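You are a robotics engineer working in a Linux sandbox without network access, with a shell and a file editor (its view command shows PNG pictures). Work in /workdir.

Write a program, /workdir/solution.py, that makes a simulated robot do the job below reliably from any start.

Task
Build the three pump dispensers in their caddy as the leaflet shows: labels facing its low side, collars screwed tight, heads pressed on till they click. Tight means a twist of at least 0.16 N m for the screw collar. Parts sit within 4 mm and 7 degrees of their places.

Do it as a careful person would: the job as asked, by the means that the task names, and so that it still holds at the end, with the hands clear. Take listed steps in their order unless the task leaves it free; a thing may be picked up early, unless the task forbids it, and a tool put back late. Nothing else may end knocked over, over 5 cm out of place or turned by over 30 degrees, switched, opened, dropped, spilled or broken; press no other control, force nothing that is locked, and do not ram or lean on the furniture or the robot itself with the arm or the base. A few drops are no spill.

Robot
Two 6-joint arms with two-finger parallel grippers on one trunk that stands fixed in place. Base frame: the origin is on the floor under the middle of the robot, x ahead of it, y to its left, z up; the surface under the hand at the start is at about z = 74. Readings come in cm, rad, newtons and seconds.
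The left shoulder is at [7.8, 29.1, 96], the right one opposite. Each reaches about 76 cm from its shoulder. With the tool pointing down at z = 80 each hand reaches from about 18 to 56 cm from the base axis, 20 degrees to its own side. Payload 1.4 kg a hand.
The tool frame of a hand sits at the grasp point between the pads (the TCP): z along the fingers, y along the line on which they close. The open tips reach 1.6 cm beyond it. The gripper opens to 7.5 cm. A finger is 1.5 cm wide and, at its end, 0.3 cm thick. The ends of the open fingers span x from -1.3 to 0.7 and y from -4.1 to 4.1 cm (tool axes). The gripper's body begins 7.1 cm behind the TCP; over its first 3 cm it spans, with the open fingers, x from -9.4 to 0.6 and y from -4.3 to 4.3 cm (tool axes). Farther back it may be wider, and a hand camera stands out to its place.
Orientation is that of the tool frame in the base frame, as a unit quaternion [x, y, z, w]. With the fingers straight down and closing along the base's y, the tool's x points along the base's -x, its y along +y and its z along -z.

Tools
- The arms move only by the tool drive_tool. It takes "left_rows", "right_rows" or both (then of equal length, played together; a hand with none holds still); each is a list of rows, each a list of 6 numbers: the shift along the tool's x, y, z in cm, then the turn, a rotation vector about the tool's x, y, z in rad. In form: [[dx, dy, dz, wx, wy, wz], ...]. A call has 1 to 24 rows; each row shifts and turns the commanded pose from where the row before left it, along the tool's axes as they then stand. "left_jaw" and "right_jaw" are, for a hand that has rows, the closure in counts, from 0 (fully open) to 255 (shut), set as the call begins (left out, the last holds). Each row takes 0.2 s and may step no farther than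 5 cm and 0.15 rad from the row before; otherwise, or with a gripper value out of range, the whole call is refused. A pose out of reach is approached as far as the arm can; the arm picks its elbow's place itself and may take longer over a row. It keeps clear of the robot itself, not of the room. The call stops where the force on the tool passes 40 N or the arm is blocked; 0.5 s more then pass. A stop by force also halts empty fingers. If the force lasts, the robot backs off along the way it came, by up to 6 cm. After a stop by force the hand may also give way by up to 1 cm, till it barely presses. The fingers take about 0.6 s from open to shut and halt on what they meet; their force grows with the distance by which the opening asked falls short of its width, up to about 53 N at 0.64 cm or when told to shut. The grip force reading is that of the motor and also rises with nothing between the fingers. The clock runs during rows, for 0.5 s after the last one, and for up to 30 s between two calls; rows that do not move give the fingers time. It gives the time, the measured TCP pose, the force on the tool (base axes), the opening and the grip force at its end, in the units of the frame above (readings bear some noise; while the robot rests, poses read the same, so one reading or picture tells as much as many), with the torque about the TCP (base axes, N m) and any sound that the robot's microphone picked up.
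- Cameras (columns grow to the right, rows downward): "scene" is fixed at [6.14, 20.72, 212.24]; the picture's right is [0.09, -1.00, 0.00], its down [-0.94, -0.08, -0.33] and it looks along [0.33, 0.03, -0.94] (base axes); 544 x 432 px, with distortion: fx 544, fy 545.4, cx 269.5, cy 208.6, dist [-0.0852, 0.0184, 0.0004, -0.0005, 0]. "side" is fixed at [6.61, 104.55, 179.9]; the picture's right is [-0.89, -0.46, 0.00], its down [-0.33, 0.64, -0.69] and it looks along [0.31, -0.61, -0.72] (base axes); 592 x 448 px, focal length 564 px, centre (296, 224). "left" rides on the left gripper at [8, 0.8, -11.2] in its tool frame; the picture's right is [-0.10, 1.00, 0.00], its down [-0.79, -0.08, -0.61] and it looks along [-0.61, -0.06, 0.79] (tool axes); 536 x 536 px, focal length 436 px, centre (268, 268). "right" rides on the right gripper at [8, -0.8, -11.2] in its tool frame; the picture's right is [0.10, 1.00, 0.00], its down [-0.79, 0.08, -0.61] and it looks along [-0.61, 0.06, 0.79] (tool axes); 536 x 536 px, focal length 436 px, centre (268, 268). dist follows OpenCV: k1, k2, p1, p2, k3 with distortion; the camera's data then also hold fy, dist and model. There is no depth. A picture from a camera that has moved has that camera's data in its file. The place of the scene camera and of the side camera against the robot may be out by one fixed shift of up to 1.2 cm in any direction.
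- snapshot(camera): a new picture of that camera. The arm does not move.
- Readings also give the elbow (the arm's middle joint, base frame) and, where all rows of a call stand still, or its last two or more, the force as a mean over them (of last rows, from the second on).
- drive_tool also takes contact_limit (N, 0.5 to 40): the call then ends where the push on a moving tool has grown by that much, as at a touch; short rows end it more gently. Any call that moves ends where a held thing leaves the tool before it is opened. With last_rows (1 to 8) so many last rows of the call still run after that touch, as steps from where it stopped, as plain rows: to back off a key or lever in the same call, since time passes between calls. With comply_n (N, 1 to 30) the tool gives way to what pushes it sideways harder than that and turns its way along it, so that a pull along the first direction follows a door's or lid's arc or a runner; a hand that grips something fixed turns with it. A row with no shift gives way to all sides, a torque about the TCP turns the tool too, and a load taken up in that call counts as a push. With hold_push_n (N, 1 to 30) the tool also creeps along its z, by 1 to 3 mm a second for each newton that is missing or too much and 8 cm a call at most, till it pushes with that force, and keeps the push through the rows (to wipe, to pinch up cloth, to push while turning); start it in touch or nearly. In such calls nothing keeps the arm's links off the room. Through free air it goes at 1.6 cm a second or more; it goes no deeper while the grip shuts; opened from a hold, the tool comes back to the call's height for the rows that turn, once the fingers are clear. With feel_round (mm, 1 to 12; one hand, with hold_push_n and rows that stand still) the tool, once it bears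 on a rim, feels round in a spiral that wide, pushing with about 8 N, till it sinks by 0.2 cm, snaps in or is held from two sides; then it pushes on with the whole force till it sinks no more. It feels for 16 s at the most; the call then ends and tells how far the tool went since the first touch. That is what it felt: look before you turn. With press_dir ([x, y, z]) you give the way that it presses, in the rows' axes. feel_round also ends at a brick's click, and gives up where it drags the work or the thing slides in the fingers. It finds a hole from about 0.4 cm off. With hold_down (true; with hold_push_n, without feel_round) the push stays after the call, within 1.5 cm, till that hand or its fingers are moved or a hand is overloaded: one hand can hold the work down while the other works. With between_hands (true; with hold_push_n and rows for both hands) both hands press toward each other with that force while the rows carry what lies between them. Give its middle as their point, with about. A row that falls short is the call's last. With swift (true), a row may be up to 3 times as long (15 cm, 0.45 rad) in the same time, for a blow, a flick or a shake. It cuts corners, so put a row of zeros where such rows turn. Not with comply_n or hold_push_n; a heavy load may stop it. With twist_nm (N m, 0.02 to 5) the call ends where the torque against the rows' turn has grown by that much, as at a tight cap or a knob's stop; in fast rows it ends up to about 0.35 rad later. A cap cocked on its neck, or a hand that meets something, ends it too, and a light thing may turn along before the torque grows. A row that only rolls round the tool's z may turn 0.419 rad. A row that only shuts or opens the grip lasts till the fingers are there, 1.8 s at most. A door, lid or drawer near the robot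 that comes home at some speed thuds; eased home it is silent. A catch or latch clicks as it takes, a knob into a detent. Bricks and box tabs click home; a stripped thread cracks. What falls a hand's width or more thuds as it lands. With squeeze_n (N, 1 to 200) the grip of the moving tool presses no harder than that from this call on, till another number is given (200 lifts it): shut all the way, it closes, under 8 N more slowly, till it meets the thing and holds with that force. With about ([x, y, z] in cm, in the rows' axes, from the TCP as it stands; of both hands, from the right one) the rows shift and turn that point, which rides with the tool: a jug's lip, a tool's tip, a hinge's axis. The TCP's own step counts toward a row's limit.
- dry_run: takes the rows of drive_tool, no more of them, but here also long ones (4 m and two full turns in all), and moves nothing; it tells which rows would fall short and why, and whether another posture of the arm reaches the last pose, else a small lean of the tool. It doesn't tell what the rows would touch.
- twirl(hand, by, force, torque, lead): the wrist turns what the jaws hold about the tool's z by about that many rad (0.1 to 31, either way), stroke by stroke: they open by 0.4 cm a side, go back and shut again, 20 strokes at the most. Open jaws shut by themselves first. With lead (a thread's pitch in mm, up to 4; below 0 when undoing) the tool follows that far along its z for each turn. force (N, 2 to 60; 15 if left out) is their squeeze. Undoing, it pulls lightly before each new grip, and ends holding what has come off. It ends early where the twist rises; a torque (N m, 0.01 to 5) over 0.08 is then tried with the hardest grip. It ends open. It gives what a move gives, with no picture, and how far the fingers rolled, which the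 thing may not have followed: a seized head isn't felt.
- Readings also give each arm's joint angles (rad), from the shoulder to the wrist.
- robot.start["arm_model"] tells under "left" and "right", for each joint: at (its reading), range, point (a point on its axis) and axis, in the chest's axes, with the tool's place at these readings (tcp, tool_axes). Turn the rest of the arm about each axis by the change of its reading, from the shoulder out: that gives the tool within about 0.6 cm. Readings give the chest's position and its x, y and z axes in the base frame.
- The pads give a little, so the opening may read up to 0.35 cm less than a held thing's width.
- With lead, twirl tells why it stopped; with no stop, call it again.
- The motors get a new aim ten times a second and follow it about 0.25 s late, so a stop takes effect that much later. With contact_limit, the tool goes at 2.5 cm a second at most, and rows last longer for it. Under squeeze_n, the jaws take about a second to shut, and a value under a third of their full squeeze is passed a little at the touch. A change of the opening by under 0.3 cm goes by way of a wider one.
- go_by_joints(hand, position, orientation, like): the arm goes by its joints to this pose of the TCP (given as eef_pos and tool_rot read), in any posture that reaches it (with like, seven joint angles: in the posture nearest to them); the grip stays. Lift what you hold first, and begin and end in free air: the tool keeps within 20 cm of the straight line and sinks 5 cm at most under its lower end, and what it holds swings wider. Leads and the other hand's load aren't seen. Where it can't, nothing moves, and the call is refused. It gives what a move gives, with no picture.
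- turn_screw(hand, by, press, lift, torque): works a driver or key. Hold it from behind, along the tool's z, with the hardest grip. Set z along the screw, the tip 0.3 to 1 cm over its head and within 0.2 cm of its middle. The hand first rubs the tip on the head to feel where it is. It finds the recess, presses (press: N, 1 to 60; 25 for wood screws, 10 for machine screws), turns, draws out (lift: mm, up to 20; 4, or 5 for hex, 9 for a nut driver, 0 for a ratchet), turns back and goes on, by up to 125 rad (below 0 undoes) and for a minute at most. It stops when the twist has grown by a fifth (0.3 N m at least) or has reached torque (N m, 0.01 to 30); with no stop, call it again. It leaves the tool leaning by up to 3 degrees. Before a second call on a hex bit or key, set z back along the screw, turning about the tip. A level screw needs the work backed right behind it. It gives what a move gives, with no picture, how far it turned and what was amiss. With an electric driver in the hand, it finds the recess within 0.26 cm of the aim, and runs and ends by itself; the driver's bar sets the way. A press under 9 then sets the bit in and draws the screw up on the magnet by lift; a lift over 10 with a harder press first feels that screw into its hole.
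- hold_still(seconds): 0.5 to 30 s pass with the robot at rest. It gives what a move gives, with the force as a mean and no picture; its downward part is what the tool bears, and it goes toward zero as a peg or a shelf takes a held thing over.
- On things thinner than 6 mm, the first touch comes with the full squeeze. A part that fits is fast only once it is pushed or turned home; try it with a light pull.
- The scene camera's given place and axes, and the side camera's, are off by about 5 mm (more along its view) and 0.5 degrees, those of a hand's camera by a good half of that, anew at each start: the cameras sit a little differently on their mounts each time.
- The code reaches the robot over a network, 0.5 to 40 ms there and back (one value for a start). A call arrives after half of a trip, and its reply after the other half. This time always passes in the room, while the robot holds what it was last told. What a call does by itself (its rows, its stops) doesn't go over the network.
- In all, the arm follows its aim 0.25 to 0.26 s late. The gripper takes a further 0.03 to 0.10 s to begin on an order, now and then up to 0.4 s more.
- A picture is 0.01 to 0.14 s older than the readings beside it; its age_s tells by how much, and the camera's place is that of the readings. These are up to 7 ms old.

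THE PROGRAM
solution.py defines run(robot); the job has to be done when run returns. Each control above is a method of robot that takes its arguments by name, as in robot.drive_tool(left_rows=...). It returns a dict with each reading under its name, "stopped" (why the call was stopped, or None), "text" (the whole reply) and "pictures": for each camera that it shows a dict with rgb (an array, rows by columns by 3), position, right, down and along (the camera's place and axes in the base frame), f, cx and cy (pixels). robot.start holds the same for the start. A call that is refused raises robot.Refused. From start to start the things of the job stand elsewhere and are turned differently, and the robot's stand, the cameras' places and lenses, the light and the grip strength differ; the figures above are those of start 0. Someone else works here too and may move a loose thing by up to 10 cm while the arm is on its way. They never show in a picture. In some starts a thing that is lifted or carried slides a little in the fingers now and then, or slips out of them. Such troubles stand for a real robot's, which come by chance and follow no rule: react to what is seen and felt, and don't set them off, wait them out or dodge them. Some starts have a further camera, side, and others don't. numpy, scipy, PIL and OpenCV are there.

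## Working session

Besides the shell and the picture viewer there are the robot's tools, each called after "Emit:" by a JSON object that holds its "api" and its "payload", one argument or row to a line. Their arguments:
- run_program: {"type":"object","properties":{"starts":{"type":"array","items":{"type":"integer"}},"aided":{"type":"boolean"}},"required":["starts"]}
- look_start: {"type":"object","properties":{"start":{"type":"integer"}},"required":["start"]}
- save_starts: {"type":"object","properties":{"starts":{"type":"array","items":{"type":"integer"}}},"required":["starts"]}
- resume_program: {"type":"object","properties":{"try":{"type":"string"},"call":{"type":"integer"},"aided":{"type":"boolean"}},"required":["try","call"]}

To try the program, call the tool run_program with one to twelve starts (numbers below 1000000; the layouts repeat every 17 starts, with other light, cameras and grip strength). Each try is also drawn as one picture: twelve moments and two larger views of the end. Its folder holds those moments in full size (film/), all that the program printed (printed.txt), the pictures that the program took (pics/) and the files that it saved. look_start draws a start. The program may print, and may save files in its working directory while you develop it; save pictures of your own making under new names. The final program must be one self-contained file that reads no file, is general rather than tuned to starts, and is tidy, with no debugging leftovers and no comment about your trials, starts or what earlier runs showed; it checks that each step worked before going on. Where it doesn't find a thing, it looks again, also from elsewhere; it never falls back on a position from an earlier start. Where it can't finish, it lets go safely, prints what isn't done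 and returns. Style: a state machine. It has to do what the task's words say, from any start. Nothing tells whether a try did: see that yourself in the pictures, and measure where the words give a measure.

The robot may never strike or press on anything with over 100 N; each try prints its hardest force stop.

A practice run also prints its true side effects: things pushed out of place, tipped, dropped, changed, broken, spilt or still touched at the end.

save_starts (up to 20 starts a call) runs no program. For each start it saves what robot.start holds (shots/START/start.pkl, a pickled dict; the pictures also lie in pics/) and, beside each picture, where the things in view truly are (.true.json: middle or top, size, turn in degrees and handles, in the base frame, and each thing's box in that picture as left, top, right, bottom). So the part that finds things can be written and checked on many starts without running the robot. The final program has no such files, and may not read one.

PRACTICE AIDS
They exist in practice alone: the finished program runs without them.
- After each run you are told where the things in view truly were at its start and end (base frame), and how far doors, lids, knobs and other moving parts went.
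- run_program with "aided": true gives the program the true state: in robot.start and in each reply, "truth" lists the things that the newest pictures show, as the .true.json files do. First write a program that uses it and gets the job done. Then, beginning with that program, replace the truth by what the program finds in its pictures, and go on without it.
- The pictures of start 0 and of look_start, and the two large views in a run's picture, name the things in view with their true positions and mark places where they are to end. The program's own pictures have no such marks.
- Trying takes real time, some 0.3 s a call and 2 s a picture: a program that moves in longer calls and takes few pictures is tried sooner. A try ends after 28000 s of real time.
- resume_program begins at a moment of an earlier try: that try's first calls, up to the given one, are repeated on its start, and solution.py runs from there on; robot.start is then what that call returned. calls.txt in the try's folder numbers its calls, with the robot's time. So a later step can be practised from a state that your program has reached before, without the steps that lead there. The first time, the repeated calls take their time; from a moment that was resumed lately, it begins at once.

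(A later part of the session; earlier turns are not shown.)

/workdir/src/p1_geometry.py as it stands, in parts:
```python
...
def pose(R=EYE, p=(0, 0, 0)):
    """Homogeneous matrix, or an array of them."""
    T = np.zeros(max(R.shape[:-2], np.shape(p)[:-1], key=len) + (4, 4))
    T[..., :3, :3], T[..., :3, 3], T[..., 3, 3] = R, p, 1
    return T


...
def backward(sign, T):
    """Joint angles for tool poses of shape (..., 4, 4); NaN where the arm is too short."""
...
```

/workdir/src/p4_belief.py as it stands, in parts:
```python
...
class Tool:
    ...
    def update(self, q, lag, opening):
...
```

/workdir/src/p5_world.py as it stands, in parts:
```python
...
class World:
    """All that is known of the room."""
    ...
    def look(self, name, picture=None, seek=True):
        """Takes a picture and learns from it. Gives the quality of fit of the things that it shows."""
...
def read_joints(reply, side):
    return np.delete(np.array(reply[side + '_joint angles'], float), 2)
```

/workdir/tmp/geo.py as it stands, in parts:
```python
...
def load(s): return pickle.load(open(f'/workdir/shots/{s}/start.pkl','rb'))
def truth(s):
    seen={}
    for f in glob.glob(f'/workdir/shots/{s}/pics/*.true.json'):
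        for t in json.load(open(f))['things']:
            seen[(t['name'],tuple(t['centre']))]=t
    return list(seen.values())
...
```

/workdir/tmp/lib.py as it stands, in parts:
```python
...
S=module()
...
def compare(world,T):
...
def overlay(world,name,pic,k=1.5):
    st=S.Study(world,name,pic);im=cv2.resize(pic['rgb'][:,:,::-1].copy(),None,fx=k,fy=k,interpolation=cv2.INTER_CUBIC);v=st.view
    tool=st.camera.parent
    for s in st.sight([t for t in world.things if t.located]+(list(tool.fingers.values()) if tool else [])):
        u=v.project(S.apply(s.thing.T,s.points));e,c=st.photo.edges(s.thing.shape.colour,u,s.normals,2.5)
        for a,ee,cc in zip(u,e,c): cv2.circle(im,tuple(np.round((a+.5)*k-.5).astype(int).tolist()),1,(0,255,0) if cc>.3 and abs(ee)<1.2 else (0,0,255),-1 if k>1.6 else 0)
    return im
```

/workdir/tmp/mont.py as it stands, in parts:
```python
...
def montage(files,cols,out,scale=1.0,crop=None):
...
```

```bash
cd /workdir && cat src/p5_world.py
```

```text
# ------------------------------------------------------------------------------------- world

KINDS = ('green', 'blue', 'seal', 'caddy', 'brown', 'rack', 'collar', 'head', 'pump', 'leaflet')
ON_TABLE = spread(1., .01, .001, .2)


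class Sighting:
    """The part of a thing's outline that a picture should show."""

    def __init__(self, thing, points, normals, share):
        self.thing, self.points, self.normals, self.share = thing, points, normals, share


class Scenery:
    """Bodies and arms as they stand before one camera, to tell what hides what."""

    def __init__(self, view, bodies, balls, x):
        self.view = view
        self.pieces = [(body, piece, T) for body in bodies for T in [body.at(x)]
                       for piece in body.shape.pieces]
        self.middles = np.array([apply(T, piece.middle) for _, piece, T in self.pieces]) - view.p
        self.radii = np.array([piece.radius for _, piece, _ in self.pieces]) + .12
        self.balls = np.vstack([centres for centres, _ in balls]) - view.p
        self.ball_radii = np.concatenate([radii for _, radii in balls])

    def mask(self, border):
        """Pixels that show the bodies, the arms or the picture's rim."""
        view = self.view
        mask = np.ones(view.size[::-1], np.float32)
        mask[1:-1, 1:-1] = 0
        for _, piece, T in self.pieces:
            corners = apply(T, piece.points)
            if view.depth(corners).min() > .5:
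                pixels = np.clip(view.project(corners), -9999, 9999).astype(np.int32)
                cv2.fillConvexPoly(mask, cv2.convexHull(pixels), 1)
        for centre, radius in zip(self.balls + view.p, self.ball_radii):
            if view.depth(centre) > radius:
                pixel = tuple(int(v) for v in view.project(centre))
                cv2.circle(mask, pixel, int(radius * view.scale(centre)), 1, -1)
        return cv2.dilate(mask, np.ones((2 * border + 1,) * 2))

    def hides(self, points, colour, owner=None):
        """Which points lie out of view, behind another body or before one of their own colour."""
        rays = points - self.view.p
        lengths = (rays * rays).sum(1)[:, None]
        along = np.clip(rays @ self.balls.T / lengths, 0, 1)
        miss = (self.balls ** 2).sum(1) - 2 * along * (rays @ self.balls.T) + along ** 2 * lengths
        bad = (miss < self.ball_radii ** 2).any(1) | ~self.view.inside(self.view.project(points))
        miss = (self.middles ** 2).sum(1) - np.maximum(rays @ self.middles.T, 0) ** 2 / lengths
        for k in np.flatnonzero((miss < self.radii ** 2).any(0)):
            body, piece, T = self.pieces[k]
            if body is not owner:
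                entry = piece.hit((self.view.p - T[:3, 3]) @ T[:3, :3], rays @ T[:3, :3], .12)
                bad |= entry < (np.inf if body.shape.colour == colour else 1)
        return bad


class Study:
    """Fits the outlines of all known things to one picture."""

    def __init__(self, world, name, picture):
        self.world, self.picture, self.camera = world, picture, world.cameras[name]
        self.x, self.P = world.belief.x, world.belief.P
        self.qualities, self.shares = {}, {}
        self.photo = Photo(picture['rgb'], self.table_colour(name))

    @property
    def view(self):
        return View(self.picture, self.camera.at(self.x))

    @property
    def bodies(self):
        return self.world.bodies(self.camera)

    def scenery(self, bodies):
        arms = [tool for tool in self.world.tools.values() if tool is not self.camera.parent]
        return Scenery(self.view, bodies, [tool.balls for tool in arms], self.x)

    def table_colour(self, name):
        """The commonest colour where the picture should show the table round the parts."""
        view = self.view
        columns, rows = grid(np.arange(4, view.size[0], 10), np.arange(4, view.size[1], 10))
        spots = view.on_level(np.c_[columns, rows], TABLE)
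        anchors = [t.p for t in self.world.things if t.located and t.root() is t]
        near = norm(spots[:, None] - np.array(anchors or [(42, 5, TABLE), (42, 40, TABLE)]), axis=2)
        use = (near.min(1) < 20) & (self.scenery(self.bodies).mask(3)[rows, columns] == 0)
        if use.sum() > 40 or name not in self.world.table_colours:
            pixels = self.picture['rgb'][rows, columns]
            self.world.table_colours[name] = commonest_colour(pixels[use] if use.any() else pixels)
        return self.world.table_colours[name]

    def sight(self, things):
        view, scenery, sightings = self.view, self.scenery(self.bodies), []
        for thing in things:
            T = thing.at(self.x)
            middle = apply(T, thing.shape.middle)
            scale = view.scale(middle)
            if view.depth(middle) < 3 or not view.inside(view.project(middle),
                                                         -1.5 * thing.shape.radius * scale):
                continue
            points, normals = outline(thing.shape, T, view, np.clip(.12 * scale, 1., 3.))
            shown = ~scenery.hides(apply(T, points), thing.shape.colour, thing)
            if thing.kind == 'finger':
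                shown &= points[:, 2] > -4.5
            if shown.sum() >= min(40, max(12, .35 * len(shown))):
                sightings.append(Sighting(thing, points[shown], normals[shown], shown.mean()))
        return sightings

    def measure(self, sighting):
        """View, Jacobian, points in the base frame and slopes of a sighting at the present state."""
        (T, J), (eye, J_eye) = sighting.thing.frame(self.x), self.camera.frame(self.x)
        view, points = View(self.picture, eye), apply(T, sighting.points)
        return view, J - J_eye, points, view.slopes(points, sighting.normals)

    def roughly(self, sighting, blocked):
        """Searches for an outline as far off as it may be, and moves the state toward it."""
        thing = sighting.thing
        view, J, points, _ = self.measure(sighting)
        middle = points.mean(0)
        rows = view.slopes(np.array([middle, middle]), np.eye(2))
        slack = 1.5 + .15 * view.scale(middle)
        doubt = rows @ J @ self.P @ J.T @ rows.T + slack ** 2 * np.eye(2)
        window = min(3.5 * math.sqrt(np.linalg.eigvalsh(doubt)[1]), 90)
        shifts, scores = self.photo.search(thing.shape.colour, view.project(points), sighting.normals,
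                                           window, 0 * blocked if thing.kind == 'finger' else blocked)
        odds = np.einsum('ij,jk,ik->i', shifts, np.linalg.inv(doubt), shifts)
        best = (scores - .008 * odds).argmax()
        if scores[best] < .25:
            return False
        strengths, ways = np.linalg.eigh(sighting.normals.T @ sighting.normals / len(points))
        weights = np.minimum(4 * strengths, 1) ** 2 / (slack + window / 14) ** 2
        evidence = Evidence([(J, ways.T @ rows, ways.T @ shifts[best], weights)])
        self.x, self.P = evidence.fuse(self.x, self.P, self.x)
        return True

    def finely(self, sightings, reaches):
        """One round of the fit to the edges, from the state that was known before the picture."""
        groups, scales = [], []
        for sighting, reach in zip(sightings, reaches):
            view, J, points, rows = self.measure(sighting)
            errors, clear = self.photo.edges(sighting.thing.shape.colour, view.project(points),
                                             sighting.normals, reach)
            noise = math.hypot(.4, .03 * view.scale(points.mean(0)))
            agreeing = (clear > .3) & (abs(errors) < 2 * noise)
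            self.qualities[sighting.thing] = agreeing.mean()
            groups.append((J, rows, errors, clear * min(1., 30 / len(points)) / noise ** 2))
            scales.append(max(.6 * reach, 2 * noise))
        around = self.x
        for narrowing in (1., .7, .5):
            weighed = []
            for (J, rows, errors, weights), scale in zip(groups, scales):
                left = (errors - rows @ (J @ (self.x - around))) / (narrowing * scale)
                weighed.append((J, rows, errors, weights / (1 + left ** 2) ** 2))
            self.x, self.P = Evidence(weighed).fuse(self.world.belief.x, self.world.belief.P, around)

    def match(self):
        """Fits all that the picture should show."""
        belief, tool = self.world.belief, self.camera.parent
        self.x, self.P, self.qualities = belief.x, belief.P, {}
        hand = [tool.palm, *tool.fingers.values()] if tool else []
        things = [t for t in self.world.things if t.located and t.kind != 'leaflet']
        if tool and tool.opening > 1.5 and not any(t.parent is tool for t in things):
            things = hand[1:] + things
        blocked = self.scenery(hand or [self.world.trunk]).mask(3)
        expected = self.sight(things)
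        self.shares = {s.thing: s.share for s in expected}
        found = [s.thing for s in expected if self.roughly(s, blocked)]
        for _ in range(3):
            sightings = self.sight(found)
            if not sightings:
                break
            reaches = []
            for sighting in sightings:
                _, J, _, rows = self.measure(sighting)
                doubt = np.einsum('ij,jk,ik->i', rows, J @ self.P @ J.T, rows).max()
                reaches.append(np.clip(2 * math.sqrt(doubt), 4, 12))
            while max(reaches) > 4:
                self.finely(sightings, reaches)
                reaches = np.maximum(.6 * np.array(reaches), 4)
            self.finely(sightings, reaches)
            sightings = self.sight(found) or sightings
            self.qualities = {}
            for _ in range(2):
                self.finely(sightings, [2.5] * len(sightings))
            found = [s.thing for s in sightings if self.qualities[s.thing] > .35]
            if len(found) == len(sightings):
                return
        if not found:
            self.x, self.P, self.qualities = belief.x, belief.P, {}

    # ---- things that aren't where they were, or were never seen

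    def settle(self, shape, T, scenery):
        """Fits a shape that stands on the table by itself. Gives its quality and its pose."""
        view, quality = self.view, 0.
        scale = view.scale(T[:3, 3])
        for reach in np.maximum(np.array([.5, .2, 0]) * scale, 2):
            points, normals = outline(shape, T, view, np.clip(.15 * scale, 1., 4.))
            points = apply(T, points)
            shown = ~scenery.hides(points, shape.colour)
            if shown.sum() < max(12, .45 * len(shown)):
                return 0., T
            points, normals, share = points[shown], normals[shown], shown.mean()
            pixels = view.project(points)
            errors, clear = self.photo.edges(shape.colour, pixels, normals, reach)
            rows = view.slopes(points, normals) @ twist_rows(EYE, T[:3, 3])[:, [0, 1, 5]]
            weights = clear / (1 + (errors / (.6 * reach)) ** 2) ** 2
            step = np.linalg.solve((rows.T * weights) @ rows + np.diag([1, 1, 20.]),
                                   rows.T @ (weights * errors))
            T = standing(T[:3, 3] + (*step[:2], 0), yaw_of(T) + step[2])
            noise = math.hypot(.4, .03 * scale)
            agreeing = clear * np.exp(-((errors - rows @ step) / (2 * noise)) ** 2)
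            ground = sample(self.photo.map('table'), pixels + normals * (2.5 + .4 * scale)).mean()
            quality = agreeing.mean() * ramp(ground, .05, .25) * ramp(share, 0, .7)
        return quality, T

    def identify(self, kinds, pixel, scenery, blocked):
        """The kind and pose that best explain a patch of colour. Gives (quality, kind, pose)."""
        view, results = self.view, [(0., None, None)]
        for kind in kinds:
            shape, guesses = SHAPES[kind], []
            centre = view.on_level(pixel, TABLE + shape.middle[2])
            if not 15 < norm(centre[:2]) < 115:
                continue
            window = (.5 + .35 * shape.radius) * view.scale(centre)
            for yaw in np.arange(0, shape.period or .1, math.pi / 12):
                T = standing(centre, yaw) @ shift(-shape.middle)
                T[2, 3] = TABLE
                points, normals = outline(shape, T, view, 1 + window / 14)
                if len(points):
                    shifts, scores = self.photo.search(shape.colour, view.project(apply(T, points)),
                                                       normals, window, blocked)
                    moved = view.on_level(pixel + shifts[scores.argmax()], centre[2]) - centre
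                    guesses.append((scores.max(), shift(moved) @ T))
            guesses.sort(key=lambda guess: -guess[0])
            starts = [T for score, T in guesses[:2] if score > .25]
            starts += [T @ standing((0, 0, 0), math.pi) for T in starts[:1] if kind == 'caddy']
            for T in starts:
                quality, T = self.settle(shape, T, scenery)
                results.append((quality, kind, T))
        return max(results, key=lambda result: result[0])

    def discover(self):
        """Looks for parts on the table that the fit doesn't explain. Tells if it placed any."""
        view, world, changed = self.view, self.world, False
        kept = {t for t in self.bodies if t.root() is not t or t.fitted
                or t.kind in ('leaflet', 'trunk') or self.qualities.get(t, 0) > .8}
        for kinds in (('green',), ('blue',), ('caddy',), ('rack',), ('brown',), ('seal',),
                      ('collar', 'head')):
            if all(t in kept for t in world.things if t.kind in kinds):
                continue
            scenery = self.scenery([b for b in self.bodies if b in kept
                                    or b.kind not in kinds and self.qualities.get(b, 0) > .5])
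            blocked = scenery.mask(1)
            shape = SHAPES[kinds[0]]
            mask = ((self.photo.map(shape.colour) > .5) & (blocked == 0)).astype(np.uint8)
            mask = cv2.morphologyEx(mask, cv2.MORPH_CLOSE, np.ones((3, 3)))
            _, _, stats, pixels = cv2.connectedComponentsWithStats(mask)
            for area, pixel in sorted(zip(stats[1:, 4], pixels[1:]), key=lambda blob: -blob[0])[:16]:
                size = shape.radius * view.scale(view.on_level(pixel, TABLE + shape.middle[2]))
                if size < 3.5 or not .2 < area / size ** 2 < 6:
                    continue
                quality, kind, T = self.identify(kinds, pixel, scenery, blocked)
                thing = quality > .5 and world.owner(kind, T, kept, self.qualities)
                if thing and quality > self.qualities.get(thing, 0) + .05 and (
                        not thing.located or self.qualities.get(thing, 0) < .5
                        or gap(thing.T, T)[1] > .4 and thing.shape.period > 2):
                    world.stand(thing, T)
                    self.x[thing.cells], self.qualities[thing], changed = 0, quality, True
                if thing:
                    kept.add(thing)
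        return changed

    def find_leaflet(self):
        """The leaflet is the board of paper whose lower edges border on the table."""
        view, table = self.view, self.photo.map('table')
        rise = np.array([0, .507, .862])
        marks = [((x, 0, 0), rise, (0, -1.5, 0)) for x in np.linspace(-20, 20, 14)]
        marks += [(side * 21.2 * EYE[0] + up * rise, -side * EYE[0], 1.8 * side * EYE[0])
                  for side in (1, -1) for up in (1, 3, 5, 7, 9, 11, 13)]
        edge, inward, outward = (np.array(column, float) for column in zip(*marks))
        paper = cv2.dilate(cv2.blur(self.photo.map('paper'), (3, 3)), np.ones((3, 3)))
        x, y = grid(np.arange(0, 100.), np.arange(-60, 100.))
        spots = np.c_[x, y, 0 * x + TABLE][np.hypot(x, y) > 50]
        pixels = view.project(spots)[None]
        rim = np.prod([sample(cv2.blur(m, (9, 9)), pixels)[0] for m in (paper, table)], 0)
        spots, best = spots[(rim > .1) & view.inside(pixels[0])], (0, None)
        for yaw in np.radians(np.arange(-170, -9, 3)) if len(spots) else ():
            inner, outer = (view.project(spots[:, None] + points @ turn(2, yaw).T)
                            for points in (edge + inward, edge + outward))
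            found = sample(paper, inner) * sample(table, outer) * view.inside(outer)
            scores = found[:, :14].mean(1) * found[:, 14:].mean(1)
            if scores.max() > best[0]:
                best = scores.max(), standing(spots[scores.argmax()], yaw)
        return best


class World:
    """All that is known of the room."""

    def __init__(self, robot):
        self.robot, self.belief = robot, Belief()
        self.tools = {side: Tool(self.belief, side) for side in SIDES}
        self.things = [Thing(self.belief, kind) for kind in KINDS
                       for _ in range(3 if kind in ('seal', 'pump', 'collar', 'head') else 1)]
        self.trunk = Thing(self.belief, 'trunk', TRUNK)
        self.trunk.located = True
        self.cameras, self.table_colours, self.leaflet_score = {}, {}, .25
        for name, picture in robot.start['pictures'].items():
            axes = np.array([picture['right'], picture['down'], picture['along']], float).T
            left, _, right = np.linalg.svd(axes)
            T, parent = pose(left @ right, picture['position']), self.tools.get(name)
            if parent:
                T = inverse(read_pose(robot.start, name)) @ T
            deviations = [.35, .2, .4, .006, .006, .006] if parent else [.9] * 3 + [.01] * 3
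            self.cameras[name] = Node(self.belief, parent, T, np.array(deviations))

    def all(self, kind):
        return [t for t in self.things if t.kind == kind]

    def one(self, kind):
        return self.all(kind)[0]

    def bodies(self, camera):
        """All that may hide something from this camera."""
        hands = [b for tool in self.tools.values() for b in (tool.palm, *tool.fingers.values())]
        lenses = [tool.lens for tool in self.tools.values() if tool is not camera.parent]
        return [t for t in self.things if t.located] + hands + lenses + [self.trunk]

    def owner(self, kind, T, taken, qualities):
        """Which thing of this kind most likely is the one seen at T."""
        def rank(thing):
            if not thing.located:
                return 20
            away = norm(thing.p - T[:3, 3])
            if away > 2.5 and qualities.get(thing, 0) > .5:
                return math.inf
            return away if away < 2.5 or thing.doubted else 20 + away if away < 13 else math.inf
        free = [t for t in self.all(kind) if t not in taken and rank(t) < math.inf]
        return min(free, key=rank, default=None)

    def stand(self, thing, T):
        """Takes a thing to stand on the table at T, in place of whatever was thought there."""
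        for other in self.things:
            if other.located and other.root() is other and norm(other.p - T[:3, 3]) < 1.8:
                other.located = False
        thing.put(None, T, ON_TABLE)
        if thing.kind == 'rack':
            for pump, x in zip(self.all('pump'), RACK_HOLES):
                if not pump.located:
                    pump.put(thing, shift((x, 0, RACK_TOP)), spread(.08, .02, .008, 0))

    def look(self, name, picture=None, seek=True):
        """Takes a picture and learns from it. Gives the quality of fit of the things that it shows."""
        picture = picture or self.robot.snapshot(camera=name)['pictures'][name]
        study = Study(self, name, picture)
        study.match()
        for thing, share in study.shares.items():
            quality = study.qualities.get(thing, 0)
            if quality > .5 or share > .6:
                thing.doubted = quality < .35
        if seek and name not in SIDES and self.leaflet_score < .5:
            score, T = study.find_leaflet()
            if score > self.leaflet_score:
                self.leaflet_score = score
                self.one('leaflet').put(None, T, np.zeros(6))
        if seek and study.discover():
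            study.match()
        self.belief.x, self.belief.P = study.x, study.P
        return study.qualities


def read_pose(reply, side):
    R = Rotation.from_quat(reply[side + '_tool_rot']).as_matrix()
    return pose(R, reply[side + '_eef_pos'])


def read_joints(reply, side):
    return np.delete(np.array(reply[side + '_joint angles'], float), 2)
```

```bash
cd /workdir && cat tmp/lib.py tmp/ed.py tmp/logs.py tmp/t_detect.py tmp/geo.py tmp/mont.py tmp/crop.py; cat dev/ex_base.py dev/ex4.py dev/ex2.py
```

```text
import sys,glob,types,pickle,json,cv2,numpy as np,math,time
sys.path[:0]=['/workdir/tmp']
np.set_printoptions(precision=2,suppress=True,linewidth=200)
def module():
    src=''.join(open(f).read() for f in sorted(glob.glob('/workdir/src/p*.py')))
    open('/workdir/tmp/sol_mod.py','w').write(src)
    import sol_mod;return sol_mod
S=module()
KIND={'neck seal':'seal','screw collar':'collar','pump head':'head','caddy':'caddy','pump':'pump',**{c+' bottle':c for c in('green','brown','blue')}}
def true_poses(T):
    out=[]
    for t in T:
        if t['name'] not in KIND: continue
        k=KIND[t['name']];yaw=math.radians(t['yaw']);sh=S.SHAPES[k];p=np.array(t['centre'],float)-S.turn(2,yaw)@(0,-1.55 if k=='head' else 0,0)
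        p[2]-={'seal':.64,'pump':-3.6,'caddy':3.1,'collar':1.1,'head':1.1}.get(k,6.1);out.append((k,p,yaw))
    return out
def compare(world,T):
    o=[];TP=true_poses(T)
    for t in world.things:
        if t.kind in('rack','leaflet'):
            o.append('%s %s'%(t.kind,'%.0f,%.0f,%.0f'%(*t.p[:2],math.degrees(S.yaw_of(t.T))) if t.located else '--'));continue
        if not t.located:o.append(t.kind+' --');continue
        k,p,yaw=min([a for a in TP if a[0]==t.kind],key=lambda a:np.linalg.norm(a[1]-t.p))
        o.append('%s%s %.1f%s'%(t.kind[:4],'?'*t.doubted,np.linalg.norm(p-t.p),'/%.0f'%math.degrees(S.wrap(S.yaw_of(t.T)-yaw,t.shape.period)) if t.shape.period else ''))
    return ' | '.join(o)
def overlay(world,name,pic,k=1.5):
    st=S.Study(world,name,pic);im=cv2.resize(pic['rgb'][:,:,::-1].copy(),None,fx=k,fy=k,interpolation=cv2.INTER_CUBIC);v=st.view
    tool=st.camera.parent
    for s in st.sight([t for t in world.things if t.located]+(list(tool.fingers.values()) if tool else [])):
        u=v.project(S.apply(s.thing.T,s.points));e,c=st.photo.edges(s.thing.shape.colour,u,s.normals,2.5)
        for a,ee,cc in zip(u,e,c): cv2.circle(im,tuple(np.round((a+.5)*k-.5).astype(int).tolist()),1,(0,255,0) if cc>.3 and abs(ee)<1.2 else (0,0,255),-1 if k>1.6 else 0)
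    return im
import glob
def rep(old,new,count=1):
    hits=[f for f in sorted(glob.glob('/workdir/src/*.py')) if old in open(f).read()]
    assert len(hits)==1,(len(hits),old)
    s=open(hits[0]).read();assert count==0 or s.count(old)==count,(s.count(old),old)
    open(hits[0],'w').write(s.replace(old,new))
def between(a,b,new):
    hits=[f for f in sorted(glob.glob('/workdir/src/*.py')) if a in open(f).read()]
    assert len(hits)==1,(len(hits),a)
    s=open(hits[0]).read();assert s.count(a)==1,(s.count(a),a);i=s.index(a);j=len(s) if b is None else s.index(b,i+len(a))
    open(hits[0],'w').write(s[:i]+new+s[j:])
import pickle,numpy as np
def snaps(run,tag=None):
    L=pickle.load(open(f'/workdir/runs/{run}/log.pkl','rb'));out=[];last=None
    for e in L:
        if e['name']=='snap':
            if tag is None or e['tag']==tag: out.append(dict(cam=e['cam'],pic=e['r']['pictures'][e['cam']],r=last,truth=e['r'].get('truth'),tag=e['tag']))
        elif 'left_eef_pos' in e['r']: last=e['r']
    return out
from lib import *
from geo import load,truth
from mont import montage
ims=[]
for s in map(int,sys.argv[1:]):
    st=load(s);w=S.World(types.SimpleNamespace(start=st));t0=time.time()
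    for h,t in w.tools.items(): t.update(S.read_joints(st,h),np.zeros(6),st[h+'_opening'])
    for h in S.SIDES: q=w.look(h,st['pictures'][h],seek=False)
    for c in ('scene',): q=w.look(c,st['pictures'][c])
    print(s,'%.1fs'%(time.time()-t0),'leaf %.2f'%w.leaflet_score,compare(w,truth(s)));ims.append(overlay(w,'scene',st['pictures']['scene'],1.5))
montage(ims[:4],2,'/workdir/tmp/m1.png')
import numpy as np,cv2,pickle,json,glob
def load(s): return pickle.load(open(f'/workdir/shots/{s}/start.pkl','rb'))
def truth(s):
    seen={}
    for f in glob.glob(f'/workdir/shots/{s}/pics/*.true.json'):
        for t in json.load(open(f))['things']:
            seen[(t['name'],tuple(t['centre']))]=t
    return list(seen.values())
def proj(c,P):
    P=np.asarray(P,float)
    R=np.array([c['right'],c['down'],c['along']],float)
    q=(P-np.array(c['position']))@R.T
    x=q[...,0]/q[...,2];y=q[...,1]/q[...,2]
    if 'dist' in c:
        k1,k2,p1,p2,k3=c['dist'];r=x*x+y*y;g=1+k1*r+k2*r*r+k3*r**3
        x,y=x*g+2*p1*x*y+p2*(r+2*x*x),y*g+p1*(r+2*y*y)+2*p2*x*y
    return np.stack([c['f']*x+c['cx'],c.get('fy',c['f'])*y+c['cy']],-1)
import sys,cv2,numpy as np
def montage(files,cols,out,scale=1.0,crop=None):
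    ims=[]
    for f in files:
        im=cv2.imread(f) if isinstance(f,str) else f
        if crop: im=im[crop[1]:crop[3],crop[0]:crop[2]]
        if scale!=1: im=cv2.resize(im,None,fx=scale,fy=scale,interpolation=cv2.INTER_CUBIC if scale>1 else cv2.INTER_AREA)
        ims.append(im)
    h=max(i.shape[0] for i in ims);w=max(i.shape[1] for i in ims)
    rows=(len(ims)+cols-1)//cols
    M=np.zeros((rows*h,cols*w,3),np.uint8)
    for k,i in enumerate(ims):
        M[k//cols*h:k//cols*h+i.shape[0],k%cols*w:k%cols*w+i.shape[1]]=i
    cv2.imwrite(out,M)
if __name__=='__main__':
    montage(sys.argv[4:],int(sys.argv[2]),sys.argv[1],float(sys.argv[3]))
import sys,cv2,numpy as np
sys.path.insert(0,'/workdir/tmp')
from mont import montage
def crop(f,cx,cy,h,scale,gamma=1.0,flip=True):
    im=cv2.imread(f) if isinstance(f,str) else f
    im=cv2.copyMakeBorder(im,h,h,h,h,cv2.BORDER_CONSTANT)[cy:cy+2*h,cx:cx+2*h]
    im=cv2.resize(im,None,fx=scale,fy=scale,interpolation=cv2.INTER_CUBIC)
    im=(255*(im/255.)**gamma).astype(np.uint8)
    return im[::-1,::-1] if flip else im
import time
np.set_printoptions(precision=3,suppress=True)
class Bot:
    def __init__(s,robot):
        s.r=robot;s.last=robot.start;s.cmd={h:pose(s.last,h) for h in SG};s.log=[];s.n=0
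    def note(s,name,r,**k):
        s.n+=1
        s.last=r if 'left_eef_pos' in r else s.last
        s.log.append(dict(name=name,r=r,cmd={h:(s.cmd[h][0].copy(),s.cmd[h][1].copy()) for h in SG},**k))
        return r
    def rows(s,h,poses):
        p,R=s.cmd[h];out=[]
        for P,Q in poses:
            out.append([*map(float,R.T@(P-p)),*map(float,vr(R.T@Q))]);p,R=P,Q
        return out
    def play(s,h,poses,jaw=None,**k):
        out=[];p0,R0=s.cmd[h]
        for p,R in poses:
            w=vr(R0.T@R);n=max(1,math.ceil(max(np.linalg.norm(p-p0)/4.9,np.linalg.norm(w)/.149)))
            out+=[(p0+(p-p0)*i/n,R0@rv(w*i/n)) for i in range(1,n+1)];p0,R0=p,R
        poses=out
        for i in range(0,len(poses),24):
            a={h+'_rows':s.rows(h,poses[i:i+24])}
            if jaw is not None:a[h+'_jaw']=jaw
            r=s.r.drive_tool(**a,**k);s.cmd[h]=poses[i:i+24][-1];s.note('drive',r,h=h)
            if r['stopped']:
                print('STOP',r['stopped']);s.cmd[h]=pose(r,h);break
        return r
    def line(s,h,p,R=None,step=3.,astep=.12,still=0,**k):
        p0,R0=s.cmd[h];R=R0 if R is None else R;p=np.array(p,float);w=vr(R0.T@R)
        n=max(1,math.ceil(max(np.linalg.norm(p-p0)/step,np.linalg.norm(w)/astep)))
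        return s.play(h,[(p0+(p-p0)*i/n,R0@rv(w*i/n)) for i in range(1,n+1)]+[(p,R)]*still,**k)
    def joints(s,h,p,R,still=0,**k):
        q0=ik(h,*s.cmd[h]);q1=ik(h,np.array(p,float),R)
        if q1 is None: print('NO IK',h,p);return
        if q0 is None:q0=q6(s.last,h)
        n=1
        while True:
            P=[s.cmd[h]]+[fk(h,q0+(q1-q0)*i/n) for i in range(1,n+1)]
            if all(np.linalg.norm(a[0]-b[0])<4 and np.linalg.norm(vr(a[1].T@b[1]))<.14 for a,b in zip(P,P[1:])) or n>100:break
            n+=1
        return s.play(h,P[1:]+P[-1:]*still,**k)
    def err(s,h,tag=''):
        p,R=pose(s.last,h);P,Q=s.cmd[h]
        print(tag,h,'t',s.last['t'],'p',p,'dp',p-P,'dR',np.degrees(vr(R@Q.T)),'F',s.last[h+'_force'],'open',s.last[h+'_opening'],s.last[h+'_grip_force'])
    def snap(s,c,tag=''):
        return s.note('snap',s.r.snapshot(camera=c),cam=c,tag=tag)
    def save(s): pickle.dump(s.log,open('log.pkl','wb'))
CAMP={'left':np.array([8,.8,-11.2]),'right':np.array([8,-.8,-11.2])}
CAMZ={'left':np.array([-.61,-.06,.79]),'right':np.array([-.61,.06,.79])}
def viewpose(h,T,d,tilt,roll=0,az=None):
    T=np.array(T,float)
    if az is None: az=math.atan2(*(T-BASE[h])[[1,0]])
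    R=toolR(az,tilt,roll)
    return T-R@(CAMP[h]+CAMZ[h]*d),R
def run(robot):
    b=Bot(robot);rng=np.random.default_rng(0);h='left'
    def tag(t): b.log[-1]['tag']=t
    try:
        for name,P,R in (('A',(36,36,94),toolR(.2,0)),('B',(56,30,98),toolR(0,.7))):
            b.joints(h,P,R,still=2);q=ik(h,np.array(P,float),R)
            for d in list(range(3,37,3))+list(range(33,-37,-3)):
                b.play(h,[fk(h,q+d*.001)]*2);tag('stair'+name)
            B=np.array([6,17,16,15,12,13])*.001
            for i in range(22):
                now=ik(h,*pose(b.last,h));d=rng.choice([-1,1],6)*rng.choice([2,4,8,16,30],6)*.001-.3*(now-q)
                b.play(h,[fk(h,now+d+B*np.sign(d))]*3);tag('jump'+name);b.log[-1]['want']=now+d
            for i in range(8):
                t=q+rng.normal(0,.02,6)
                b.play(h,[fk(h,t+B*a*(-1)**k) for k,a in enumerate(np.linspace(2,.6,12))]+[fk(h,t)]*2);tag('dith'+name);b.log[-1]['want']=t
        P0=np.array(PRESS,float)
        for name,R in (('V',toolR(math.atan2(P0[1]-30,P0[0]-6),0)),('T',toolR(math.atan2(P0[1]-30,P0[0]-6),.6))):
            b.joints(h,P0+[0,0,20],R,jaw=255);b.line(h,P0+[0,0,3],still=2);b.err(h,'above')
            for dz in (2,1,.5,0,-.5,-1,-1.5,-2,-3,-2,-1,0,1,3):
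                b.line(h,P0+[0,0,dz],still=2);b.err(h,name+str(dz));tag('press'+name)
            r=b.line(h,P0+[0,0,-3],step=.5,contact_limit=8);print(r['text']);b.err(h,'stopped')
            r=robot.drive_tool(left_rows=[[0]*6]*3);b.note('drive',r,h=h);b.err(h,'zero')
            b.line(h,b.cmd[h][0]+[0,0,5],still=2);b.err(h,'up5')
            b.line(h,b.cmd[h][0]+[0,0,-3],still=2);b.err(h,'down3')
            r=robot.drive_tool(left_rows=[[0]*6]*10,hold_push_n=15,press_dir=list(map(float,R.T@[0,0,-1])));b.note('drive',r,h=h);print(r['text']);b.err(h,'push')
            r=robot.drive_tool(left_rows=[[0]*6]*3);b.note('drive',r,h=h);b.err(h,'zero')
            b.line(h,b.cmd[h][0]+[0,0,5],still=2);b.err(h,'up5')
            b.line(h,P0+[0,0,20],still=2);b.err(h,'up20')
    finally: b.save()
PRESS=(41,32,75.7)
def both(b,qs,n=1):
    a={}
    for h,q in qs.items():
        P=fk(h,q);a[h+'_rows']=b.rows(h,[P]*n);b.cmd[h]=P
    return b.note('stair',b.r.drive_tool(**a))
def run(robot):
    b=Bot(robot);rng=np.random.default_rng(int(b.last['left_eef_pos'][0]*100))
    try:
        T=[t for t in b.last['truth']] if isinstance(b.last['truth'],list) else b.last['truth']['things']
        b.joints('left',(42,40,97),toolR(.3,.3));b.joints('right',(42,-30,97),toolR(0,.3))
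        q0={h:ik(h,*b.cmd[h]) for h in SG}
        d=0
        for step in [.004]*10+[-.004]*20+[.004]*10+[0]*4+[.03,0,0,-.03,0,0]:
            d+=step;both(b,{h:q0[h]+d*np.array([1,-1,1,2,2,2]) for h in SG})
        for j in [60,120,180,220,255,0]:
            z=[[0]*6]*3
            b.note('jaw',robot.drive_tool(left_rows=z,right_rows=z,left_jaw=j,right_jaw=j));b.snap('left','jaw');b.snap('right','jaw')
        for h,o in (('left','right'),('right','left')):
            s=-SG[o]
            b.joints(o,(12,s*62,104),toolR(s*1.3,.3))
            k=0
            while k<30:
                t=T[rng.integers(len(T))];t2=T[rng.integers(len(T))];c=(np.array(t['centre'])+t2['centre'])/2
                az=math.atan2(*(c-BASE[h])[[1,0]])
                R=rv(np.r_[rng.uniform(-.3,.3,2),0])@toolR(az,rng.uniform(-.1,.4),rng.uniform(-1.6,1.6))
                ray=np.array([-.45,0,.89])
                p=c-R@(CAMP[h]+ray*rng.uniform(30,42))
                cam=p+R@CAMP[h]
                if p[2]<95 or cam[2]<97 or p[0]>55 or cam[0]>58 or p[0]<22 or cam[0]<18 or ik(h,p,R) is None or s*p[1]>25:continue
                q=ik(h,p,R);qa=ik(h,*b.cmd[h])
                if qa is not None and min(fk(h,qa+(q-qa)*u)[0][2] for u in np.linspace(0,1,10))<94:continue
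                b.joints(h,p,R,still=2);b.snap(h,'cal');k+=1
        b.snap('scene');b.snap('side')
    finally: b.save()
```

View /workdir/start0/pics/000_scene.png

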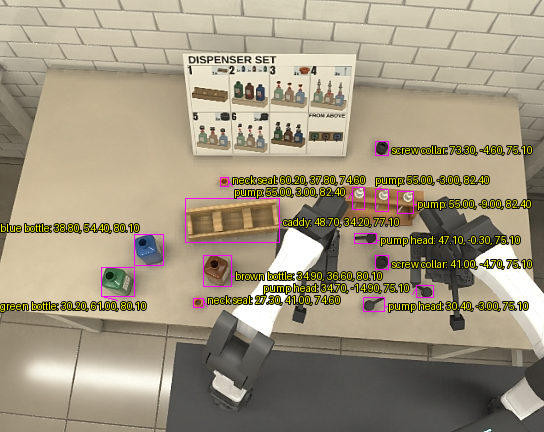

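View /workdir/tmp/leaf0.png

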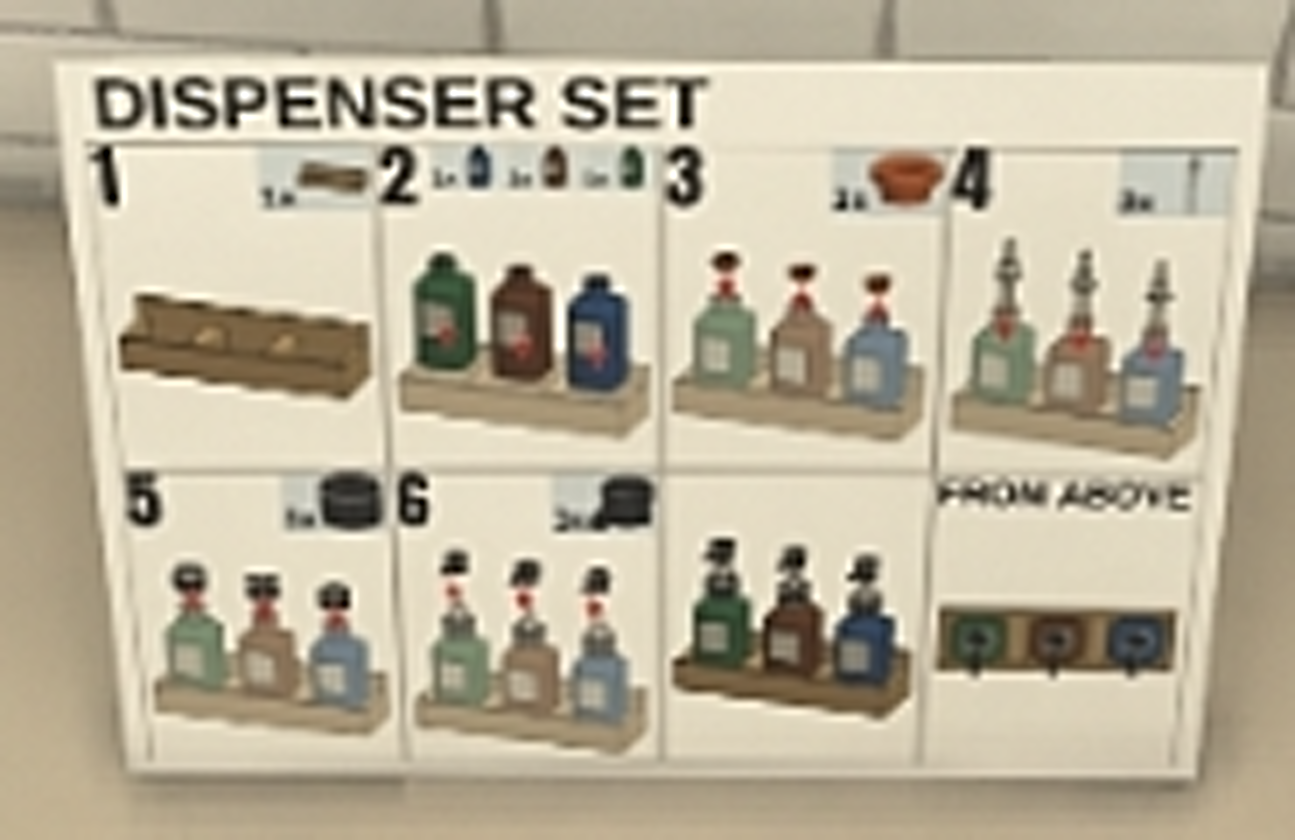

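```bash
cd /workdir && cat > tmp/t_replay.py <<'EOF'
from lib import *
from geo import load,truth
from mont import montage
s=int(sys.argv[1]);run='004_start%d'%s
L=pickle.load(open(f'/workdir/runs/{run}/log.pkl','rb'))
st=load(s);w=S.World(types.SimpleNamespace(start=st));t0=time.time()
for h,t in w.tools.items(): t.update(S.read_joints(st,h),np.zeros(6),st[h+'_opening'])
for h in S.SIDES: q=w.look(h,st['pictures'][h],seek=False)
q=w.look('scene',st['pictures']['scene'])
TR=truth(s);print(compare(w,TR))
ims=[];n=0
for e in L:
    if e['name']=='snap':
        if e['tag']=='jaw':continue
        pic=e['r']['pictures'][e['cam']];t0=time.time()
        q=w.look(e['cam'],pic);n+=1
        print(n,e['cam'],'%.1fs'%(time.time()-t0),' '.join('%s%.2f'%(t.kind[:3],v) for t,v in q.items()))
        if n%10==0: print('   ',compare(w,TR))
        ims.append(overlay(w,e['cam'],pic,1))
    elif 'left_eef_pos' in e['r']:
        for h,t in w.tools.items():
            q=S.read_joints(e['r'],h);p,R=e['cmd'][h];qc=S.backward(t.sign,S.pose(R,p))
            t.update(q,np.nan_to_num(qc-q),e['r'][h+'_opening'])
print(compare(w,TR))
pickle.dump(ims,open('/workdir/tmp/ims.pkl','wb'))
montage(ims[:12],4,'/workdir/tmp/m1.png')
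EOF
export OMP_NUM_THREADS=1 OPENBLAS_NUM_THREADS=1; cd tmp; rm -f dims.pkl; python t_replay.py 2
```

```text
gree 0.3/1 | blue -- | seal 0.2 | seal 0.6 | seal 0.4 | cadd 0.1/-0 | brown -- | rack 55,-18,90 | coll 0.2 | coll 0.3 | coll 0.3 | head 0.3/-2 | head 0.3/-1 | head 0.3/-1 | pump 0.3 | pump 0.3 | pump 0.3 | leaflet 66,11,-86
1 left 1.0s fin1.00 fin0.90 sea1.00 sea0.90 cad0.99 rac0.98 col0.98 col1.00 col0.98 hea0.97 hea0.99
2 left 1.0s fin1.00 fin0.91 sea0.92 sea0.97 cad0.92 rac0.78 col0.95 col1.00 hea0.86
3 left 0.8s fin0.99 fin0.97 gre0.72 sea1.00 cad0.95 rac1.00 col1.00 col1.00 hea0.97
4 left 1.3s fin1.00 fin1.00 sea0.96 cad0.97 rac0.99 col1.00 col1.00 hea1.00 pum0.75 pum0.76 pum0.57
5 left 2.0s fin0.96 fin1.00 cad0.75 rac0.98 col1.00 pum0.84 pum0.75 pum0.68
6 left 1.1s fin0.95 fin1.00 sea1.00 sea0.91 cad0.98 rac1.00 col1.00 col1.00 col1.00 hea1.00 hea0.92
7 left 1.0s fin0.96 fin1.00 gre0.36 sea0.95 sea0.93 cad0.96 rac0.97 col0.97 col1.00 hea0.86 hea0.98
8 left 1.9s fin0.99 fin1.00 sea1.00 cad0.98 rac1.00 col1.00 col1.00 col1.00 hea0.70 hea1.00
9 left 0.8s fin1.00 fin0.98 gre1.00 cad0.86 col1.00 hea0.99
10 left 1.9s fin1.00 fin0.89 sea0.80 sea0.45 cad0.99 rac1.00 col0.98 col1.00 col1.00 hea0.89 hea1.00Traceback (most recent call last):
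  File "/workdir/tmp/t_replay.py", line 18, in <module>
    if n%10==0: print('   ',compare(w,TR))
                            ~~~~~~~^^^^^^
  File "/workdir/tmp/lib.py", line 24, in compare
    o.append('%s%s %.1f%s'%(t.kind[:4],'?'*t.doubted,np.linalg.norm(p-t.p),'/%.0f'%math.degrees(S.wrap(S.yaw_of(t.T)-yaw,t.shape.period)) if t.shape.period else ''))
                                       ~~~^~~~~~~~~~
TypeError: can't multiply sequence by non-int of type 'numpy.bool'
```

```bash
cd /workdir/tmp && export OMP_NUM_THREADS=1 OPENBLAS_NUM_THREADS=1; sed -i "s/'?'\*t.doubted/'?'*int(t.doubted)/" lib.py; python t_replay.py 2 | cut -c1-220
```

```text
gree 0.3/1 | blue -- | seal 0.2 | seal 0.6 | seal 0.4 | cadd 0.1/-0 | brown -- | rack 55,-18,90 | coll 0.2 | coll 0.3 | coll 0.3 | head 0.3/-2 | head 0.3/-1 | head 0.3/-1 | pump 0.3 | pump 0.3 | pump 0.3 | leaflet 66,11,
1 left 0.8s fin1.00 fin0.90 sea1.00 sea0.90 cad0.99 rac0.98 col0.98 col1.00 col0.98 hea0.97 hea0.99
2 left 0.9s fin1.00 fin0.91 sea0.92 sea0.97 cad0.92 rac0.78 col0.95 col1.00 hea0.86
3 left 0.6s fin0.99 fin0.97 gre0.72 sea1.00 cad0.95 rac1.00 col1.00 col1.00 hea0.97
4 left 1.2s fin1.00 fin1.00 sea0.96 cad0.97 rac0.99 col1.00 col1.00 hea1.00 pum0.75 pum0.76 pum0.57
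5 left 1.7s fin0.96 fin1.00 cad0.75 rac0.98 col1.00 pum0.84 pum0.75 pum0.68
6 left 1.1s fin0.95 fin1.00 sea1.00 sea0.91 cad0.98 rac1.00 col1.00 col1.00 col1.00 hea1.00 hea0.92
7 left 0.9s fin0.96 fin1.00 gre0.36 sea0.95 sea0.93 cad0.96 rac0.97 col0.97 col1.00 hea0.86 hea0.98
8 left 1.9s fin0.99 fin1.00 sea1.00 cad0.98 rac1.00 col1.00 col1.00 col1.00 hea0.70 hea1.00
9 left 0.8s fin1.00 fin0.98 gre1.00 cad0.86 col1.00 hea0.99
10 left 1.9s fin1.00 fin0.89 sea0.80 sea0.45 cad0.99 rac1.00 col0.98 col1.00 col1.00 hea0.89 hea1.00
    gree 0.2/-0 | blue -- | seal 0.2 | seal 0.3 | seal 0.2 | cadd 0.0/-0 | brown -- | rack 55,-18,90 | coll 0.0 | coll 0.1 | coll 0.1 | head 0.2/-1 | head 0.2/-1 | head 0.2/-1 | pump 0.2 | pump 0.2 | pump 0.1 | leaflet 6
11 left 1.0s fin1.00 fin1.00 cad0.86 rac0.99 col1.00 col1.00 hea0.98 pum0.73 pum0.66 pum0.60
12 left 0.9s fin0.99 fin1.00 gre0.71 sea0.91 cad0.95 col0.98 hea1.00
13 left 0.7s fin1.00 fin1.00 cad0.86 rac0.99 col1.00 col1.00 hea1.00 pum0.72 pum0.73 pum0.53
14 left 0.8s fin1.00 fin0.98 cad0.99 rac0.97 col1.00 hea1.00 pum0.76 pum0.53
15 left 0.4s fin1.00 fin0.94 gre1.00 cad0.92 col1.00 hea0.98
16 left 1.4s fin0.96 fin0.97 cad0.99 rac1.00 col1.00 hea0.99 pum0.60 pum0.56
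17 left 0.6s fin0.97 fin1.00 sea0.98 cad0.85 rac0.99 col0.96 hea0.99 pum0.72
18 left 1.2s fin0.99 fin0.95 gre0.78 cad0.95 hea1.00
19 left 0.7s fin0.99 fin1.00 sea0.95 cad0.97 rac1.00 col1.00 col1.00 hea0.94 pum0.44 pum0.52 pum0.41
20 left 2.6s fin1.00 fin0.99 gre0.84 blu0.63 sea0.90 cad0.89 bro0.69 hea1.00
    gree 0.3/-0 | blue 0.3/-2 | seal 0.2 | seal 0.2 | seal 0.2 | cadd 0.0/-0 | brow 0.4/-0 | rack 55,-18,90 | coll 0.0 | coll 0.1 | coll 0.1 | head 0.2/-1 | head 0.1/-1 | head 0.2/-1 | pump 0.2 | pump 0.2 | pump 0.1 | le
21 left 1.1s fin1.00 fin0.99 sea0.89 cad0.92 rac1.00 col1.00 col1.00 col1.00 hea0.91 pum0.91 pum0.50
22 left 0.9s fin0.98 fin1.00 sea1.00 cad0.76 rac0.98 col1.00 hea1.00 pum0.56 pum0.60 pum0.67
23 left 1.2s fin1.00 fin0.98 gre0.75 blu0.43 sea1.00 cad0.90 bro0.65 hea0.87
24 left 1.4s fin1.00 fin0.95 rac0.99 pum0.66 pum0.70 pum0.54
25 left 0.8s fin1.00 fin0.81 sea1.00 sea0.82 cad0.95 rac0.99 col1.00 col1.00 col1.00 hea0.87 hea1.00
26 left 2.0s fin1.00 fin0.92 sea0.90 cad0.96 col1.00 hea0.85 hea1.00
27 left 1.6s fin1.00 fin1.00 sea0.98 sea1.00 cad0.94 rac0.97 col1.00 col1.00 hea1.00 pum0.58
28 left 1.4s fin0.99 fin1.00 gre0.76
29 left 1.4s fin0.99 fin0.99 gre0.83 blu0.74 sea0.98 cad0.88 col1.00 hea0.97
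30 left 2.3s fin0.99 fin0.98 sea1.00 cad0.78 rac0.96 col0.95 col1.00 col0.91 hea1.00 pum0.46 pum0.45
    gree 0.3/-0 | blue 0.3/-1 | seal 0.2 | seal 0.2 | seal 0.2 | cadd 0.0/-0 | brow 0.4/-0 | rack 55,-18,90 | coll 0.0 | coll 0.1 | coll 0.1 | head 0.2/-1 | head 0.1/-1 | head 0.2/-1 | pump 0.2 | pump 0.2 | pump 0.1 | le
31 right 1.0s fin1.00 fin0.99 blu1.00 sea0.96 sea0.95 cad0.95 col1.00 hea1.00 hea0.97
32 right 0.8s fin1.00 fin0.99 gre0.77 blu0.62 sea0.98 cad0.95 col1.00 col1.00 hea1.00 hea0.98
33 right 0.9s fin0.94 fin0.99 cad0.80 rac0.93 col1.00 hea0.98 pum0.70 pum0.70 pum0.70
34 right 2.0s fin0.99 fin0.99 blu0.54 sea0.92 cad0.98 col1.00 col1.00 hea0.86 hea0.98
35 right 1.7s fin0.99 fin0.99 cad0.93 rac1.00 col0.89 pum0.74 pum0.71
36 right 0.8s fin0.99 fin0.98 gre0.78 blu1.00 sea0.92 sea0.98 cad0.95 col1.00 hea0.92 hea0.98
37 right 1.0s fin0.98 fin0.98 sea0.91 cad0.93 rac0.97 col1.00 col1.00 hea1.00 pum0.54 pum0.44
38 right 0.5s fin0.99 sea0.91 col1.00 hea0.86 hea0.99
39 right 0.9s fin0.94 fin0.99 gre1.00 cad1.00 col1.00 col1.00 col0.98 hea1.00
40 right 2.0s fin0.99 fin0.99 sea0.92 sea0.90 cad0.93 rac0.97 col1.00 col1.00 hea0.97 pum0.44
    gree 0.3/0 | blue 0.2/-1 | seal 0.3 | seal 0.1 | seal 0.2 | cadd 0.1/0 | brow 0.4/-0 | rack 55,-18,90 | coll 0.1 | coll 0.1 | coll 0.1 | head 0.2/-1 | head 0.0/-0 | head 0.2/-1 | pump 0.1 | pump 0.1 | pump 0.1 | leaf
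41 right 1.1s fin0.98 fin0.98 sea0.90 cad0.96 rac0.99 col1.00 col1.00 col1.00 hea1.00
42 right 1.7s fin1.00 fin0.99 sea0.87 cad0.96 rac0.97 col1.00 col0.99 pum0.88
43 right 1.6s fin1.00 fin0.97 gre1.00 blu0.84 cad0.60 bro0.79 col0.91 col1.00 hea0.98
44 right 1.7s fin0.99 fin0.94 gre1.00 sea0.93 sea1.00 cad0.81 rac0.73 col0.91 col1.00 col1.00 pum0.56
45 right 1.2s fin1.00 fin0.99 cad0.92 rac0.99 col1.00 col1.00 col1.00 hea0.99 pum0.77 pum0.91 pum0.66
46 right 1.7s fin1.00 fin0.99 sea0.93 sea1.00 cad0.93 rac0.98 col0.99 col1.00 hea1.00 pum0.77
47 right 2.5s fin1.00 fin0.99 sea0.87 sea1.00 cad0.44 rac0.99 col0.94 col1.00 col1.00 hea0.97 hea0.88 pum0.93
48 right 1.9s fin1.00 fin0.98 gre0.68 sea1.00 sea1.00 cad0.91 rac0.94 col1.00 col1.00 hea0.99 hea0.97 pum0.44
49 right 0.8s fin0.99 fin0.99 gre0.97 sea1.00 cad0.97 col1.00 col1.00 hea0.99
50 right 1.8s fin1.00 fin0.99 cad0.96 rac0.94 col0.89 pum0.78 pum0.87 pum0.68
    gree 0.4/0 | blue 0.3/-1 | seal 0.3 | seal 0.1 | seal 0.2 | cadd 0.1/0 | brow 0.4/-0 | rack 55,-18,90 | coll 0.1 | coll 0.1 | coll 0.1 | head 0.2/-1 | head 0.0/-0 | head 0.2/-1 | pump 0.1 | pump 0.0 | pump 0.0 | leaf
51 right 0.8s fin0.39 fin0.98 sea0.79 cad0.98 col1.00 hea0.88 hea0.98
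52 right 0.9s fin0.97 fin0.97 gre0.79 blu0.97 sea0.91 sea0.95 cad0.94 col1.00 hea0.99 hea0.99
53 right 1.0s fin0.94 fin0.99 gre0.78 sea0.95 sea1.00 cad0.97 col1.00 col1.00 hea1.00 hea0.96
54 right 1.2s fin0.97 fin0.99 sea0.98 cad0.97 rac0.97 col1.00 col0.99 hea1.00 pum0.76 pum0.50 pum0.45
55 right 1.3s fin0.99 fin0.96 cad0.92 rac1.00 col1.00 pum0.42
56 right 0.5s fin0.99 fin0.99 cad0.98 rac0.99 col1.00 col1.00 hea0.99 pum0.62 pum0.47
57 right 0.6s fin0.99 fin0.99 sea0.93 sea1.00 cad0.88 rac0.96 col1.00 col1.00 hea1.00 pum0.86 pum0.56
58 right 0.6s fin0.99 fin0.94 gre0.45 sea0.98 sea1.00 cad0.92 rac1.00 col0.87 col0.97 col1.00 hea1.00 hea1.00 hea0.95
59 right 1.6s fin0.97 fin0.99 blu0.76 sea0.98 cad0.99 bro0.37 col1.00 hea0.99
60 right 1.0s fin0.99 fin0.98 gre0.77 sea0.97 cad0.91 col1.00 col1.00 hea1.00 hea0.97
    gree 0.4/0 | blue 0.3/-1 | seal 0.3 | seal 0.1 | seal 0.2 | cadd 0.1/0 | brow 0.4/-0 | rack 55,-18,90 | coll 0.2 | coll 0.1 | coll 0.1 | head 0.2/-1 | head 0.0/-0 | head 0.2/-1 | pump 0.1 | pump 0.0 | pump 0.1 | leaf
61 scene 2.9s gre0.58 blu0.50 sea0.56 sea0.62 sea0.81 cad0.65 bro0.65 rac0.78 col1.00 col1.00 col1.00 hea0.80 hea0.98 hea1.00 pum0.83 pum0.94
62 side 1.3s gre0.78 sea0.78 sea0.93 sea0.87 cad0.94 rac0.93 col1.00 col1.00 hea1.00 hea1.00 hea1.00 pum0.83 pum0.43 pum0.54
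gree 0.4/0 | blue 0.3/-1 | seal 0.3 | seal 0.1 | seal 0.2 | cadd 0.2/0 | brow 0.4/-0 | rack 55,-18,90 | coll 0.2 | coll 0.2 | coll 0.1 | head 0.2/-1 | head 0.1/-0 | head 0.3/-1 | pump 0.1 | pump 0.1 | pump 0.1 | leaflet 
```

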